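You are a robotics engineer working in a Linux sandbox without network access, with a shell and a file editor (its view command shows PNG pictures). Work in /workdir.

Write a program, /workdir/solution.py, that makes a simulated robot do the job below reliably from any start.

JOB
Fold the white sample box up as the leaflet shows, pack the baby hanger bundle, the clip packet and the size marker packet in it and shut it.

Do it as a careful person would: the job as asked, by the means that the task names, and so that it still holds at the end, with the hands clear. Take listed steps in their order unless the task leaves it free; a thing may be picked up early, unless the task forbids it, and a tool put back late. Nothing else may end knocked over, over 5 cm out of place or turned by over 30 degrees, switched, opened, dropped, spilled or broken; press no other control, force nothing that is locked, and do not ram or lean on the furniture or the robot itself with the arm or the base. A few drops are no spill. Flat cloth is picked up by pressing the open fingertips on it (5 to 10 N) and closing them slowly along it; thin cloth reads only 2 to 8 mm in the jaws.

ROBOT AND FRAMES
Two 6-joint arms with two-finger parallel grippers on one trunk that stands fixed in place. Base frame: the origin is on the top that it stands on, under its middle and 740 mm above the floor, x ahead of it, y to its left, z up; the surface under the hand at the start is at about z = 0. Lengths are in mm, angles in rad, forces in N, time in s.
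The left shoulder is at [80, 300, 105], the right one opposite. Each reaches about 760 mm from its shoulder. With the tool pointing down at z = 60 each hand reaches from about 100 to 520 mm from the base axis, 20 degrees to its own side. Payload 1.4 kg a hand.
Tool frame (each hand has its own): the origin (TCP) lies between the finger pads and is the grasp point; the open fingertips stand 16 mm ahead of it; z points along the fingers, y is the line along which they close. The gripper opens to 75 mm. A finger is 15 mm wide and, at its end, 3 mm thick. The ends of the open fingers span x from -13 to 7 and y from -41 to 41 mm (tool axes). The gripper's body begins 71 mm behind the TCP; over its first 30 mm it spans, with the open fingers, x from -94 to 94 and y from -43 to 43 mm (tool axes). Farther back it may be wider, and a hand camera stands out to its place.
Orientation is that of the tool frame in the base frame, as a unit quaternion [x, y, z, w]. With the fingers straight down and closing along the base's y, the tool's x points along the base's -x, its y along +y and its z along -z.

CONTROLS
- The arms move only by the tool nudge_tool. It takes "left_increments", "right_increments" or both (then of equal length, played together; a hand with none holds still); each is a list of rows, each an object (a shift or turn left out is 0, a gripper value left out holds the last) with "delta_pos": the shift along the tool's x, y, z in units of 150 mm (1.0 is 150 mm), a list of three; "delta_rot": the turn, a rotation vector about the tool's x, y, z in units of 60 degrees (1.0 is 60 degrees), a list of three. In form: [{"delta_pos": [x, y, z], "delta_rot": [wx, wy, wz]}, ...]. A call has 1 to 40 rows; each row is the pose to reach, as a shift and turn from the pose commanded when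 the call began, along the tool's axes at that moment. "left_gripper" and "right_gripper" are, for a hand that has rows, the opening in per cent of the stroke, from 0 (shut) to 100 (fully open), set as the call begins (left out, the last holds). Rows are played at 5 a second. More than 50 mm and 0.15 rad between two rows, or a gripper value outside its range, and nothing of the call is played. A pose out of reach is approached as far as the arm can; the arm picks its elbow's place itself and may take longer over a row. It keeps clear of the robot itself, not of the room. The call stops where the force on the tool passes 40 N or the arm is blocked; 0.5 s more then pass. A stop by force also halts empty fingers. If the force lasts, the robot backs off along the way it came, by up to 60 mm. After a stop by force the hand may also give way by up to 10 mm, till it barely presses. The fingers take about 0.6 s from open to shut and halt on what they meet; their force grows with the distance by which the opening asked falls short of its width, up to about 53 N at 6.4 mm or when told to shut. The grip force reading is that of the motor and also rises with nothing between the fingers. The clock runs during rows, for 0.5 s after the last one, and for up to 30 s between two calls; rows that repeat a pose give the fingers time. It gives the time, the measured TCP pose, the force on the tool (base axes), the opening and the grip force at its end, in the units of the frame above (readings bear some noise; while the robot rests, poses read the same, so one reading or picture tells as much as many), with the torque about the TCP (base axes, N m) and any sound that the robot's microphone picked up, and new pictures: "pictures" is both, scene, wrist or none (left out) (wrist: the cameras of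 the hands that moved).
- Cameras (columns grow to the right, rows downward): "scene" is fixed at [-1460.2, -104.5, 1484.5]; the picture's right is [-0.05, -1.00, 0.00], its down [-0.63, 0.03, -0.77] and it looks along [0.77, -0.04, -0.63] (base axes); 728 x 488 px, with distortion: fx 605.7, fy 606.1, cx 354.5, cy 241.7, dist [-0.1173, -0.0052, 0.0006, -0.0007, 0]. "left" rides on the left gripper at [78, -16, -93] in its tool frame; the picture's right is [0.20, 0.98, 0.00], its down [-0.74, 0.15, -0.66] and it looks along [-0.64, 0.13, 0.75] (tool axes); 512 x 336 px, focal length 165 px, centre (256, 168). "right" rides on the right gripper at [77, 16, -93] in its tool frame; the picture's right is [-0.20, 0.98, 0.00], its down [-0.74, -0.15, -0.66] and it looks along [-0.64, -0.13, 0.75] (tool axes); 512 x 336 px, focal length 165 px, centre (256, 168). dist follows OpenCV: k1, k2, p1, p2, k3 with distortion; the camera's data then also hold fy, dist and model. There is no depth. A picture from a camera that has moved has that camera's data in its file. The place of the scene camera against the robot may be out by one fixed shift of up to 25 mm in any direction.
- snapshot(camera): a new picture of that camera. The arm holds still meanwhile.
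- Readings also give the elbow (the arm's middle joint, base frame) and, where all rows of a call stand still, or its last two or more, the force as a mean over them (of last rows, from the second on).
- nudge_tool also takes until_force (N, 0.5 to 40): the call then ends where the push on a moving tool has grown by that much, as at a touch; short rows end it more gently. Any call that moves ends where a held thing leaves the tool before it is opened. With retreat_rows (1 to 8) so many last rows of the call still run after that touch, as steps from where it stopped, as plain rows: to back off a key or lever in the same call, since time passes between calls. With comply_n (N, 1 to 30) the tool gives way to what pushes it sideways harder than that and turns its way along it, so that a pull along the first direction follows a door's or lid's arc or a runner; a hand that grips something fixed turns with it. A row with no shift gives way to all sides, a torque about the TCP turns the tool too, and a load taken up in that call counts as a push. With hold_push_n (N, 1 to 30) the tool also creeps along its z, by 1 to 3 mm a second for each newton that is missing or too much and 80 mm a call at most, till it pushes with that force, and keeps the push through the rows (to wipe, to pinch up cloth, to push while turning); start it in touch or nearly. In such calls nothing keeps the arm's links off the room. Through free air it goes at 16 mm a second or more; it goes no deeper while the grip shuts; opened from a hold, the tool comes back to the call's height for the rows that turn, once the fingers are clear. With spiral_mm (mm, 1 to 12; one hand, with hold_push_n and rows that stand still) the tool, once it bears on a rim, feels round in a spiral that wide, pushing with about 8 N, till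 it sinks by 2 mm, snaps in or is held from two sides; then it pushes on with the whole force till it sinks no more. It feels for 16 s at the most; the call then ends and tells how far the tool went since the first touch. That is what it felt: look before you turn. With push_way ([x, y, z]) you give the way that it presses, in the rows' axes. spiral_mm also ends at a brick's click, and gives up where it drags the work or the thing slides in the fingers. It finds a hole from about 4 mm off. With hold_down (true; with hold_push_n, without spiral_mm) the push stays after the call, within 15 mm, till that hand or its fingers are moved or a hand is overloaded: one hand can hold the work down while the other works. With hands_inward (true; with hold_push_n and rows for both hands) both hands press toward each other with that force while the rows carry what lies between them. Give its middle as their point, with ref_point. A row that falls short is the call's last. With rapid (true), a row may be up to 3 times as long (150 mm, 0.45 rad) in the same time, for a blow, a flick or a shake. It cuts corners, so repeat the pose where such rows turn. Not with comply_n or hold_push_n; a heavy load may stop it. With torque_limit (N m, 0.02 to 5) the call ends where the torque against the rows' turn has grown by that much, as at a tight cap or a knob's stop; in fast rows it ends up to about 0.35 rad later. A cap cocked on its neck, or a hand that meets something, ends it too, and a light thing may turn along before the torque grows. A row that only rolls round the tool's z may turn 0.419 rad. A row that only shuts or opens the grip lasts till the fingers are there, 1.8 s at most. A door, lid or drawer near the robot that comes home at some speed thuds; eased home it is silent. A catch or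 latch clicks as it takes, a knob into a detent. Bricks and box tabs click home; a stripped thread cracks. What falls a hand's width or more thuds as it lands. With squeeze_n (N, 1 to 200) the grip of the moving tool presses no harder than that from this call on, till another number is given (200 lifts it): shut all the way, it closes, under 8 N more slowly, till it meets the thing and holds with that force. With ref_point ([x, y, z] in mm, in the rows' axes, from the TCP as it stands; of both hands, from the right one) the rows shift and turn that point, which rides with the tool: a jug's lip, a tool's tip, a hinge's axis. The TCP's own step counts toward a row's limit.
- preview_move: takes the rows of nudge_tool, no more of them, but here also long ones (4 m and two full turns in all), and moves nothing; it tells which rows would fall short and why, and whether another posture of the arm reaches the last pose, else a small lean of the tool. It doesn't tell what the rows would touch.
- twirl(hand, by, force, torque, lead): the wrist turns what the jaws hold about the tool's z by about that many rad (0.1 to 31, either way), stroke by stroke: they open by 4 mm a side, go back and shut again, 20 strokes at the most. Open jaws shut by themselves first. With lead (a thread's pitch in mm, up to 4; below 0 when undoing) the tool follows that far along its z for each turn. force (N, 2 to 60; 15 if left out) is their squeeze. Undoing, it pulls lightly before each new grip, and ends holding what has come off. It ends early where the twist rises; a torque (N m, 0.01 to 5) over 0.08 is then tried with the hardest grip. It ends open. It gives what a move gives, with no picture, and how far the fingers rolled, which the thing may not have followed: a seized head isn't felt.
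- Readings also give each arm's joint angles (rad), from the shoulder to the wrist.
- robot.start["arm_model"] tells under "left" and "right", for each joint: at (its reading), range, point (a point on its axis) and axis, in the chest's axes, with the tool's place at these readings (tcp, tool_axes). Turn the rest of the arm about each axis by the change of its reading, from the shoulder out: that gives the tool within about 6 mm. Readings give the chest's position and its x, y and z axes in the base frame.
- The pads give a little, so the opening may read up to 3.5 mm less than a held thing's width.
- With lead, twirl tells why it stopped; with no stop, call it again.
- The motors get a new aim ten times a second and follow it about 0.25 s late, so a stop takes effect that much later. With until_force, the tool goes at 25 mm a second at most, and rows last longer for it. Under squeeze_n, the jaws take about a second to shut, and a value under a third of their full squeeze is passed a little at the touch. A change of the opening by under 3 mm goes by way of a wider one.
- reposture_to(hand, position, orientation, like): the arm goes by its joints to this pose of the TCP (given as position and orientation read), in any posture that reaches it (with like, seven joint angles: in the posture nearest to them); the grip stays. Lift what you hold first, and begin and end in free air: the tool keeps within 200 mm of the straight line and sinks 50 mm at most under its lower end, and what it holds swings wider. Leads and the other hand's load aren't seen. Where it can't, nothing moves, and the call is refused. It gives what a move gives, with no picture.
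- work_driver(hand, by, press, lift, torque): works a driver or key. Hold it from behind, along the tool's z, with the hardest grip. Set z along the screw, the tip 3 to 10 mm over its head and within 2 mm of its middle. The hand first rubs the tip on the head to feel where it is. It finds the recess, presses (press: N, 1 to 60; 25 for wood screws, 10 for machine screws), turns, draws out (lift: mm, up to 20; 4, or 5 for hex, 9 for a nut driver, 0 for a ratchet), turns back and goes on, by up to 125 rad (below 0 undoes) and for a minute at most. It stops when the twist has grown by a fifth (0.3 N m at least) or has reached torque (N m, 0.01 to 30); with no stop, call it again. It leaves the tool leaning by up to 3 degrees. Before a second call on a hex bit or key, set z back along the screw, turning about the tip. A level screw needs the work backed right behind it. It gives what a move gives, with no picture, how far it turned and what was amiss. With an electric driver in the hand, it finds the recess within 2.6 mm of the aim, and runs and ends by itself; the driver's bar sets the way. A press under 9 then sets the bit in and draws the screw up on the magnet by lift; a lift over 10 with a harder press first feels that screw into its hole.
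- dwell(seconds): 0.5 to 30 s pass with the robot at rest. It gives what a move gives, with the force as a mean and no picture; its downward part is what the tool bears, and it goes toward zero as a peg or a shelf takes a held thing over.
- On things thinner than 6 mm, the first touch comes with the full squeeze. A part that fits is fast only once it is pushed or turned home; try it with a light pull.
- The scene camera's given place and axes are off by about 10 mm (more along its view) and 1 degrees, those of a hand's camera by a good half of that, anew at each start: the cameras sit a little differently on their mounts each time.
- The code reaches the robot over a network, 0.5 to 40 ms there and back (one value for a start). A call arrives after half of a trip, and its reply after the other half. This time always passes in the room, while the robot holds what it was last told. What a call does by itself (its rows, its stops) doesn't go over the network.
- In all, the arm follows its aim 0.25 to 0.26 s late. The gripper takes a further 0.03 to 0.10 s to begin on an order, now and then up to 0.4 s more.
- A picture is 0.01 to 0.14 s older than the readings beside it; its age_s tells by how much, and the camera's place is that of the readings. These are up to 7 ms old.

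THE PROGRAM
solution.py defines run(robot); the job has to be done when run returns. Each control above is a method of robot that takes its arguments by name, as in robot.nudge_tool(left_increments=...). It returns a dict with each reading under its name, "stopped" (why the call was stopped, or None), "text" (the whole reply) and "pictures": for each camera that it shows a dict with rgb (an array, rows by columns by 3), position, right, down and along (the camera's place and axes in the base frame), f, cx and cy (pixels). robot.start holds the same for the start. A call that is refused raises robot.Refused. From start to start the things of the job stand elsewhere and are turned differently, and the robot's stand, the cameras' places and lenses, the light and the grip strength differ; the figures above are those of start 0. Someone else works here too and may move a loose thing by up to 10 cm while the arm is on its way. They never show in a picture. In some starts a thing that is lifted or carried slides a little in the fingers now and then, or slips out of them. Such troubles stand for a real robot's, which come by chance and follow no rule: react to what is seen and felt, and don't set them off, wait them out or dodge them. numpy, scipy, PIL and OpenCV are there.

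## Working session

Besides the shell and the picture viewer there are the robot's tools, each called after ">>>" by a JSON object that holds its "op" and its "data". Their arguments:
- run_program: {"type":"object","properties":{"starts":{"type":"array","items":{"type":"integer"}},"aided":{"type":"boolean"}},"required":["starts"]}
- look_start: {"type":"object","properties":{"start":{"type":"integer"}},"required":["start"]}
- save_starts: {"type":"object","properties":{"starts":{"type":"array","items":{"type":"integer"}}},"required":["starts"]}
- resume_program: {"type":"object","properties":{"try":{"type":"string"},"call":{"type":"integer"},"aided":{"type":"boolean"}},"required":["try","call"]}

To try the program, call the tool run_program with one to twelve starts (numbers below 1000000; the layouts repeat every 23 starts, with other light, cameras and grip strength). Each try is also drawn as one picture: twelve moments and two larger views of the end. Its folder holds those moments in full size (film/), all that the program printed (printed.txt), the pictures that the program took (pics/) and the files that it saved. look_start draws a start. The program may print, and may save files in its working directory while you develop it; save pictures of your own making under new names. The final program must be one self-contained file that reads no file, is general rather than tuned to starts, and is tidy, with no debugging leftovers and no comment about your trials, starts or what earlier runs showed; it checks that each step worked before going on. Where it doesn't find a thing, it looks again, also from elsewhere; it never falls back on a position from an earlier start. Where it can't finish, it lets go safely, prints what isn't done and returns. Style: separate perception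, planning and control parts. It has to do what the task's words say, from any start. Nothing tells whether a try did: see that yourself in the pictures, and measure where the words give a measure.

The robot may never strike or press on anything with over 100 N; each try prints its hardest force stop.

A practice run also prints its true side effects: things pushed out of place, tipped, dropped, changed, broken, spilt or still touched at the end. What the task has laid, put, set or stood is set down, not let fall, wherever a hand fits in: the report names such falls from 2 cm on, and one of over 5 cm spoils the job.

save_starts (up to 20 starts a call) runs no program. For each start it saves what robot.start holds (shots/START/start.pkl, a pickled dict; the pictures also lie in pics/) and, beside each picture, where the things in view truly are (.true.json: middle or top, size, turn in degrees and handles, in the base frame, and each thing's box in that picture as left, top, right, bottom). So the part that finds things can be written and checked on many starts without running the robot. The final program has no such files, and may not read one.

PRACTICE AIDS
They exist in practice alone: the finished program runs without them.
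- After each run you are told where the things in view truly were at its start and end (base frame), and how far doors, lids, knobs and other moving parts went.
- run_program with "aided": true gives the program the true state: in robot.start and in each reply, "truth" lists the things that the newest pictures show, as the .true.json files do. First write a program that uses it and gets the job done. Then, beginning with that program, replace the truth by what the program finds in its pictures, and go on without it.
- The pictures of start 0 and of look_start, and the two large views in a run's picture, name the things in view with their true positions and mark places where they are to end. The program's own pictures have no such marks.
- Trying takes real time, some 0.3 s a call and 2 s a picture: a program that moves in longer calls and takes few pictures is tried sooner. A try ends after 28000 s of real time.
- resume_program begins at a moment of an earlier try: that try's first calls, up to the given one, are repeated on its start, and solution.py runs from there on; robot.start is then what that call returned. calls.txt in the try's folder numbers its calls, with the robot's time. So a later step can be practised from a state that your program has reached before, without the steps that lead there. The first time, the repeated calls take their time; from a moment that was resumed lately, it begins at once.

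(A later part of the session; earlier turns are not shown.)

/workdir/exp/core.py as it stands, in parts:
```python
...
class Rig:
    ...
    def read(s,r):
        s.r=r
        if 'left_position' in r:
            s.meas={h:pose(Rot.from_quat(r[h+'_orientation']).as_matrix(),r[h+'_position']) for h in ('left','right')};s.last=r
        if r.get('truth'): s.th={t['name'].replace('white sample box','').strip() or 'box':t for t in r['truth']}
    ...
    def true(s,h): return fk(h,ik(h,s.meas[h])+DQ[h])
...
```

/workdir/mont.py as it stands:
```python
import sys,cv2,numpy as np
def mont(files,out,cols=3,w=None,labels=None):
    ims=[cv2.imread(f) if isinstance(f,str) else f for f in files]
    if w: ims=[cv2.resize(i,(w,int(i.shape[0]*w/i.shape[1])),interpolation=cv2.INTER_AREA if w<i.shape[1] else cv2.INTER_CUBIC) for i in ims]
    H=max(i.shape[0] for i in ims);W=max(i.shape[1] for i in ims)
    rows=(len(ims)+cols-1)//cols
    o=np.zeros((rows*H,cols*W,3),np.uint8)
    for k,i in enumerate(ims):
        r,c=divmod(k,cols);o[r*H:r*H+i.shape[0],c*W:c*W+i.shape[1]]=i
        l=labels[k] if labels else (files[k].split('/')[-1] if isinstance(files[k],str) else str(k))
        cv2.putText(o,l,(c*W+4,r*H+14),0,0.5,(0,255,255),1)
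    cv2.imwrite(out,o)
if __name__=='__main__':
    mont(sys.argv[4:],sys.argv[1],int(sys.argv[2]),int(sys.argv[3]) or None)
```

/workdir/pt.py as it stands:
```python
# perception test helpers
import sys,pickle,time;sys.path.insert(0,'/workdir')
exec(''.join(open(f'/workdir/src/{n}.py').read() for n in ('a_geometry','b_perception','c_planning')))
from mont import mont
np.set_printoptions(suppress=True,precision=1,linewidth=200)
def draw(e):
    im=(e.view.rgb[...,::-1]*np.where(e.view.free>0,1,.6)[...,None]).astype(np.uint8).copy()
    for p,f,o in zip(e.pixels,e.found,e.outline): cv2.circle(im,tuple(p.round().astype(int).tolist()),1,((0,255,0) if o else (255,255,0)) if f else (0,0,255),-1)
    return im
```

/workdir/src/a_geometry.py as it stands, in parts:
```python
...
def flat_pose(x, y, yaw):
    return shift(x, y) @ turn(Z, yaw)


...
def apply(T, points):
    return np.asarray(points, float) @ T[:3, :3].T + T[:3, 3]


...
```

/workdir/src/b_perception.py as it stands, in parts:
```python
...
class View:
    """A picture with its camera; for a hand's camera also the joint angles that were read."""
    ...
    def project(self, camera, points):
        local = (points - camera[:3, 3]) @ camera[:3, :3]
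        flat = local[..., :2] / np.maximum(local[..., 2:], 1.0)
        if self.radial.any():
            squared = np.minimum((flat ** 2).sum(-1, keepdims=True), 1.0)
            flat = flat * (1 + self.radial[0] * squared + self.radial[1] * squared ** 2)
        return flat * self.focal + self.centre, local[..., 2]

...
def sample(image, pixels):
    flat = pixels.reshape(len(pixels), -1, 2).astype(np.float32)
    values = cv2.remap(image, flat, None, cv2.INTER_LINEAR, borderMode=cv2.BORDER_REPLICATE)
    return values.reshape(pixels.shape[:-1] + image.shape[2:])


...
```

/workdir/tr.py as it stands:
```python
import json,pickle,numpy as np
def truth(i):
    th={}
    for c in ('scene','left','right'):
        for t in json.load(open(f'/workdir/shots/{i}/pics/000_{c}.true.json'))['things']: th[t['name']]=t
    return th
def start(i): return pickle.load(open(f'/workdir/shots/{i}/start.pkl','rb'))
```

View /workdir/v/a.png

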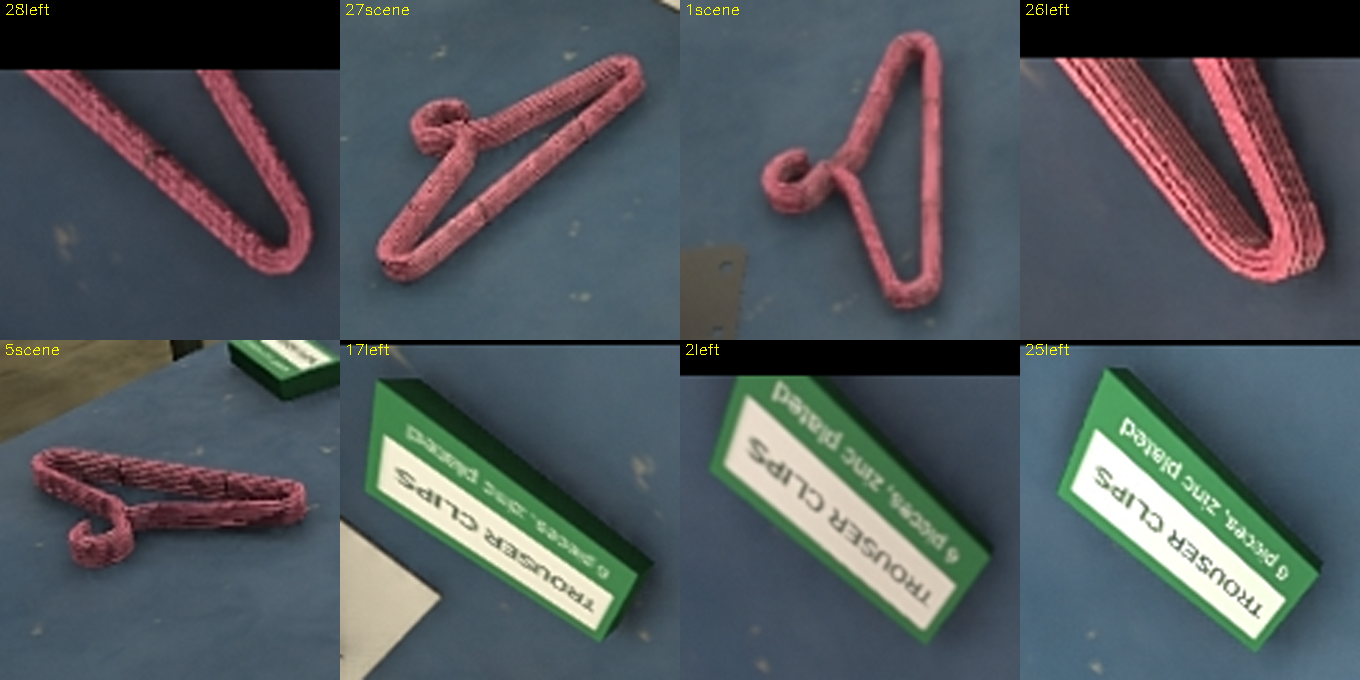

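```bash
cd /workdir
cat > t3.py <<'E'
exec(open('/workdir/pt.py').read())
from tr import *
R={}
for i in range(40):
    t=truth(i);s=start(i)
    for c in ('scene','left','right'):
        im=s['pictures'][c]['rgb'].astype(float)+1;r,g,b=im.transpose(2,0,1)
        def add(k,m):
            if m.sum()>25: R.setdefault((k,c=='scene'),[]).append([np.median(x[m]) for x in (r,g/r,b/r,b/g)]+[i])
        J={x['name']:x for x in json.load(open(f'shots/{i}/pics/000_{c}.true.json'))['things']}
        def inbox(n):
            m=np.zeros(r.shape,bool)
            if 'box' in J.get(n,{}): x0,y0,x1,y1=J[n]['box'];m[max(y0,0):y1,max(x0,0):x1]=1
            return m
        add('table',(b>1.15*r)&(b>g)&(b>30)&ndimage.binary_dilation(inbox('white sample box')|inbox('baby hanger bundle')|inbox('clip packet')|inbox('size marker packet'),iterations=25))
        m=inbox('white sample box');add('card',m&(r>.7*np.percentile(r[m],90) if m.any() else m)&(b<1.25*r))
        add('pink',inbox('baby hanger bundle')&(r>1.3*g));add('orange',inbox('size marker packet')&(r>1.3*g)&(r>1.5*b));add('green',inbox('clip packet')&(g>1.2*r)&(g>b))
np.set_printoptions(precision=2)
for k,v in sorted(R.items()): v=np.array(v);print(k,len(v),'R,G/R,B/R,B/G min',v.min(0)[:4],'med',np.median(v,0)[:4],'max',v.max(0)[:4])
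print(np.array([np.r_[start(i)['right_position'],start(i)['left_position']] for i in range(23)]).round())
E
python3 t3.py; python3 - <<'E'
import sys;sys.path.insert(0,'/workdir')
exec(open('/workdir/pt.py').read())
from tr import *
ims=[]
for i in (27,1,24,4):
    t=truth(i)['baby hanger bundle'];v=View(start(i)['pictures']['scene']);T=flat_pose(*t['centre'][:2],t['yaw'])
    g=np.stack(np.meshgrid(np.arange(-120,120,.5),np.arange(80,-80,-.5),[17]),-1)[:,:,0];im=sample(v.rgb,v.project(v.given,apply(T,g))[0])[...,::-1].astype(np.uint8).copy()
    for k in range(0,480,40): im[::4,k]=255
    for k in range(0,320,40): im[k,::4]=255
    ims.append(im)
mont(ims,'/workdir/v/a.png',2)
E
```

```text
('card', False) 40 R,G/R,B/R,B/G min [138.     0.86   0.73   0.81] med [193.     0.97   0.87   0.9 ] max [255.     1.04   1.     0.99]
('card', True) 40 R,G/R,B/R,B/G min [165.     0.91   0.79   0.86] med [197.     0.97   0.87   0.91] max [256.     1.03   0.99   0.96]
('green', False) 35 R,G/R,B/R,B/G min [49.    1.56  0.97  0.58] med [68.    1.81  1.17  0.64] max [102.     2.04   1.31   0.68]
('green', True) 29 R,G/R,B/R,B/G min [29.5   1.49  1.03  0.62] med [59.    1.65  1.18  0.68] max [77.    1.98  1.31  0.79]
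('orange', False) 29 R,G/R,B/R,B/G min [62.5   0.52  0.24  0.45] med [153.     0.57   0.31   0.53] max [208.     0.6    0.36   0.61]
('orange', True) 36 R,G/R,B/R,B/G min [122.5    0.54   0.23   0.43] med [183.     0.59   0.31   0.53] max [240.     0.63   0.38   0.61]
('pink', False) 5 R,G/R,B/R,B/G min [144.     0.54   0.58   1.07] med [150.5    0.57   0.65   1.16] max [184.     0.61   0.67   1.16]
('pink', True) 40 R,G/R,B/R,B/G min [92.    0.53  0.61  1.03] med [115.75   0.6    0.68   1.14] max [170.     0.67   0.79   1.25]
('table', False) 75 R,G/R,B/R,B/G min [51.    1.09  1.19  1.04] med [69.    1.25  1.44  1.16] max [98.    1.38  1.71  1.26]
('table', True) 40 R,G/R,B/R,B/G min [53.    1.11  1.22  1.1 ] med [67.    1.25  1.45  1.17] max [93.    1.34  1.67  1.24]
[[ 187. -631.  117.  398.  294.  113.]
 [ 399. -294.  121.  397.  293.  113.]
 [ 398. -294.  122.  398.  293.  113.]
 [ 400. -294.  121.  398.  293.  113.]
 [ 188. -630.  116.  398.  293.  113.]
 [ 187. -630.  116.  398.  293.  113.]
 [ 399. -294.  121.  397.  294.  113.]
 [ 158. -538.  126.  397.  294.  106.]
 [ 399. -294.  122.  399.  293.  113.]
 [ 400. -293.  121.  397.  294.  112.]
 [ 186. -629.  117.  398.  294.  113.]
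 [ 399. -294.  121.  398.  292.  113.]
 [ 398. -294.  122.  398.  294.  112.]
 [ 399. -294.  121.  398.  293.  113.]
 [ 187. -630.  117.  398.  294.  105.]
 [ 398. -294.  121.  397.  293.  113.]
 [ 186. -627.  117.  395.  294.  116.]
 [ 187. -628.  117.  397.  293.  113.]
 [ 399. -294.  122.  398.  293.  113.]
 [ 398. -294.  122.  398.  293.  113.]
 [ 398. -293.  122.  395.  293.  116.]
 [ 398. -294.  122.  399.  293.  114.]
 [ 399. -295.  121.  398.  293.  113.]]
```

View /workdir/v/a.png

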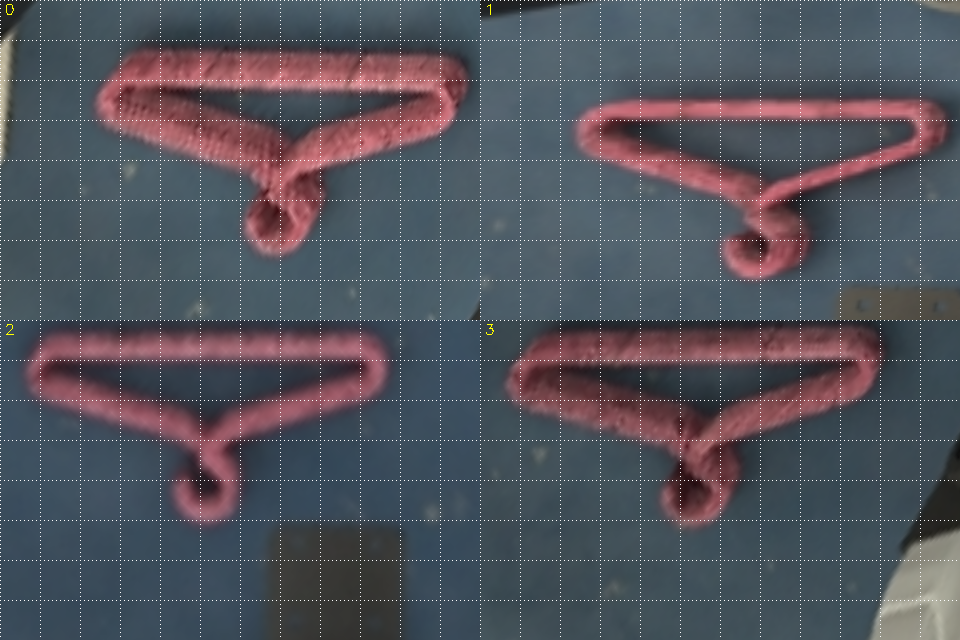

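```bash
cd /workdir; wc -l src/* exp/lib.py exp/fast.py exp/dbg.py; cat x.sh
```

```text
  249 src/a_geometry.py
  309 src/b_perception.py
  184 src/c_planning.py
  131 src/d_control.py
  370 exp/lib.py
   20 exp/fast.py
   44 exp/dbg.py
 1307 total
#!/bin/sh
cat src/a_geometry.py src/c_planning.py src/d_control.py exp/dbg.py exp/lib.py exp/fast.py exp/$1.py > solution.py
```

```bash
cd /workdir; cat src/a_geometry.py
```

```text
"""Fold the white sample box, pack three things in it and shut it.

Parts: geometry (poses, arm and box models), perception, planning, control and the job.
Lengths are in mm. Angles are in degrees, except for joint angles, which are in radians.
"""
import itertools

import cv2
import numpy as np
from scipy import ndimage
from scipy.optimize import least_squares
from scipy.sparse.csgraph import dijkstra
from scipy.spatial import ConvexHull, distance_matrix
from scipy.spatial.transform import Rotation

# ======================================================================================
# Geometry: poses
# ======================================================================================

X, Y, Z = np.eye(3)


class Failure(Exception):
    """A step could not be done."""


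def sind(angle):
    return np.sin(np.radians(angle))


def cosd(angle):
    return np.cos(np.radians(angle))


def wrap(angle):
    return (angle + 180.0) % 360.0 - 180.0


def unit(v):
    return np.asarray(v, float) / np.linalg.norm(v, axis=-1, keepdims=True)


def pose(rotation=np.eye(3), position=(0, 0, 0)):
    T = np.eye(4)
    T[:3, :3], T[:3, 3] = rotation, position
    return T


def shift(x=0.0, y=0.0, z=0.0):
    return pose(position=(x, y, z))


def turn(axis, angle, at=(0, 0, 0)):
    """The turn by an angle about an axis through a point."""
    R = cv2.Rodrigues(unit(axis) * np.radians(angle))[0]
    return pose(R, np.asarray(at, float) - R @ at)


def flat_pose(x, y, yaw):
    return shift(x, y) @ turn(Z, yaw)


def yaw_of(T):
    return np.degrees(np.arctan2(T[1, 0], T[0, 0]))


def inverse(T):
    return pose(T[:3, :3].T, -T[:3, :3].T @ T[:3, 3])


def apply(T, points):
    return np.asarray(points, float) @ T[:3, :3].T + T[:3, 3]


def rotation_vector(R):
    return Rotation.from_matrix(R).as_rotvec()


def between(A, B, share):
    step = cv2.Rodrigues(rotation_vector(A[:3, :3].T @ B[:3, :3]) * share)[0]
    return pose(A[:3, :3] @ step, A[:3, 3] * (1 - share) + B[:3, 3] * share)


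def gap(A, B):
    """Distance and angle between two poses."""
    cosine = (np.trace(A[:3, :3].T @ B[:3, :3]) - 1) / 2
    return np.linalg.norm(A[:3, 3] - B[:3, 3]), np.degrees(np.arccos(np.clip(cosine, -1, 1)))


# ======================================================================================
# Geometry: the arms
# ======================================================================================

HANDS = ('left', 'right')
ARM_BASE = {'left': np.array([60.0, 300.0, 105.0]), 'right': np.array([60.0, -300.0, 105.0])}
LINKS = np.array([[0, 0, 0], [20, 0, 0], [0, 0, 264], [-60, 0, 245], [0, 0, 74.3], [0, 0, 0]])
JOINT_AXES = np.array([Z, Y, Y, Y, -X, Z])
WRIST_TO_TCP = np.array([45.0, 0.0, 165.6])
JOINT_LOW = np.array([-2.58, -1.535, 0.45, -1.535, -1.535, -2.059])
JOINT_HIGH = np.array([2.58, 2.059, 3.054, 1.535, 1.535, 2.059])
JOINT_STIFFNESS = np.array([80.0, 80.0, 80.0, 10.0, 10.0, 10.0])
MAX_GIVE = 98.0
STROKE = 75.0
FINGERTIP = np.array([-6.0, 0.0, 16.0])
DOWN = pose(np.diag([-1.0, 1.0, -1.0]))


def chain(hand, q):
    """The points and axes of the joints and the pose of the tool, for one or many postures."""
    q = np.asarray(q)
    R, p = np.broadcast_to(np.eye(3), q.shape[:-1] + (3, 3)), ARM_BASE[hand]
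    points, axes = [], []
    for k, (link, axis) in enumerate(zip(LINKS, JOINT_AXES)):
        p = p + R @ link
        points.append(p)
        axes.append(R @ axis)
        cross, angle = np.cross(np.eye(3), axis), q[..., k, None, None]
        R = R @ (np.eye(3) + np.sin(angle) * cross + (1 - np.cos(angle)) * (cross @ cross))
    tool = np.zeros(q.shape[:-1] + (4, 4))
    tool[..., :3, :3], tool[..., :3, 3], tool[..., 3, 3] = R, p + R @ WRIST_TO_TCP, 1.0
    return np.stack(points, -2), np.stack(axes, -2), tool


def tool_pose(hand, q):
    return chain(hand, q)[2]


def joints_for(hand, poses):
    """Joint angles for a tool pose or an array of them; NaN where it is out of reach."""
    poses = np.asarray(poses)
    x_axis, z_axis = poses[..., :3, 0], poses[..., :3, 2]
    wrist = poses[..., :3, 3] - poses[..., :3, :3] @ WRIST_TO_TCP - ARM_BASE[hand]
    swing = np.arctan2(wrist[..., 1], wrist[..., 0])
    c, s = np.cos(swing), np.sin(swing)
    sideways = np.arcsin(np.clip(c * z_axis[..., 1] - s * z_axis[..., 0], -1, 1))
    pitch = np.arctan2(c * z_axis[..., 0] + s * z_axis[..., 1], z_axis[..., 2])
    pitch = (pitch + np.pi / 4) % (2 * np.pi) - np.pi / 4
    unrolled = np.stack([c * np.cos(pitch), s * np.cos(pitch), -np.sin(pitch)], -1)
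    roll = np.arctan2((x_axis * np.cross(z_axis, unrolled)).sum(-1), (x_axis * unrolled).sum(-1))
    upper, fore, last = LINKS[2, 2], np.linalg.norm(LINKS[3]), LINKS[4, 2]
    out = np.hypot(wrist[..., 0], wrist[..., 1]) - LINKS[1, 0] - last * np.sin(pitch)
    up = wrist[..., 2] - last * np.cos(pitch)
    cosine = (out ** 2 + up ** 2 - upper ** 2 - fore ** 2) / (2 * upper * fore)
    bend = np.where(np.abs(cosine) <= 1, np.arccos(np.clip(cosine, -1, 1)), np.nan)
    shoulder = np.arctan2(out, up) - np.arctan2(fore * np.sin(bend), upper + fore * np.cos(bend))
    elbow = bend + np.arctan2(-LINKS[3, 0], LINKS[3, 2])
    return np.stack([swing, shoulder, elbow, pitch - shoulder - elbow, sideways, roll], -1)


def joint_margin(q):
    """Degrees left to the nearest joint limit."""
    return np.nan_to_num(np.degrees(np.minimum(q - JOINT_LOW, JOINT_HIGH - q).min(-1)), nan=-90.0)


def compliance(hand, q, point):
    """How far a point of the tool gives way to a force, in mm a newton."""
    points, axes, tool = chain(hand, q)
    levers = np.cross(axes, apply(tool, point) - points)
    return levers.T @ (levers / JOINT_STIFFNESS[:, None]) / 1000.0


def joint_give(hand, q, push):
    """How far the soft joints must be overdriven for a push: a force and the tool point where it acts."""
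    points, axes, tool = chain(hand, q)
    torques = (np.cross((apply(tool, push[1]) - points) / 1000.0, push[0]) * axes).sum(1)
    give = torques / JOINT_STIFFNESS
    return give * min(1.0, MAX_GIVE / max(gap(tool, tool_pose(hand, q + give))[0], 1.0))


# ======================================================================================
# Geometry: the box
# ======================================================================================
# Box frame: origin under the middle of the floor, x to its right, y toward the lid.
# Crease frame of a panel: x along its crease, y into the panel, z out of its inner face.

CARD = 3.0


class Panel:
    """A panel of the blank, given by its crease and its outline as the blank lies flat."""

    def __init__(self, parent, crease, outward, outline):
        outward = np.array([*outward, 0.0])
        self.parent = parent
        self.flat = pose(np.stack([np.cross(outward, Z), outward, Z], 1), (*crease, CARD / 2))
        corners = np.c_[np.array(outline, float), np.full(len(outline), CARD / 2)]
        self.outline = apply(inverse(self.flat), corners)
        self.length = self.outline[:, 1].max()


def symmetric(right_half):
    return right_half + [(-x, y) for x, y in reversed(right_half)]


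def make_panels():
    panels = {
        'floor': Panel(None, (0, 0), (0, 1), symmetric([(111.5, -91.5), (111.5, 91.5)])),
        'front wall': Panel('floor', (0, -91.5), (0, -1), symmetric([(111.8, -91.5), (111.8, -149.7)])),
        'wall top': Panel('front wall', (0, -149.7), (0, -1), symmetric([(109.2, -149.7), (109.2, -156.5)])),
        'inner wall': Panel('wall top', (0, -156.5), (0, -1), symmetric([(109.2, -156.5), (106.3, -212.8)])),
        'back wall': Panel('floor', (0, 91.5), (0, 1), symmetric([(111.5, 91.5), (111.5, 149.6)])),
        'lid': Panel('back wall', (0, 149.6), (0, 1), symmetric([(107.3, 149.6), (107.3, 323.0)])),
        'tuck': Panel('lid', (0, 323.0), (0, 1), symmetric([(102.5, 323.0), (90.8, 373.1)])),
    }
    side = [(111.5, -88.2), (169.9, -88.2), (169.9, 88.2), (111.5, 88.2)]
    ear = [(114.3, 88.2), (168.0, 88.2), (168.0, 128.3), (158.0, 148.4), (114.3, 148.4)]
    wing = [(107.1, 155.9), (121.2, 159.5), (135.8, 173.5), (157.4, 211.2), (157.4, 297.1), (107.1, 317.0)]
    for name, s in (('left', -1), ('right', 1)):
        panels[f'{name} side'] = Panel('floor', (s * 111.5, 0), (s, 0), [(s * x, y) for x, y in side])
        panels[f'{name} lid wing'] = Panel('lid', (s * 107.1, 254.0), (s, 0), [(s * x, y) for x, y in wing])
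        for end, e in (('front', -1), ('back', 1)):
            panels[f'{name} {end} ear'] = Panel(f'{name} side', (s * 141.0, e * 88.2), (0, e),
                                                [(s * x, e * y) for x, y in ear])
    return panels


PANELS = make_panels()
CREASES = [name for name in PANELS if name != 'floor']
STEPS = {name: inverse(PANELS[p.parent].flat) @ p.flat for name, p in PANELS.items() if p.parent}


class Box:
    """Where the box lies and how far each crease is folded."""

    def __init__(self, place, angles=None):
        self.place = place
        self.angles = {name: 0.0 for name in CREASES} | dict(angles or {})

    def folded(self, angles):
        return Box(self.place, self.angles | angles)

    def moved(self, place):
        return Box(place, self.angles)

    def crease(self, name):
        """The crease frame that a panel would have if it were not folded."""
        return self.panel(PANELS[name].parent) @ STEPS[name]

    def panel(self, name, angle=None):
        if name == 'floor':
            return self.place @ PANELS[name].flat
        return self.crease(name) @ turn(X, self.angles[name] if angle is None else angle)

    def panels(self):
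        frames = {'floor': self.panel('floor')}
        for name in CREASES:
            frames[name] = frames[PANELS[name].parent] @ STEPS[name] @ turn(X, self.angles[name])
        return frames
```

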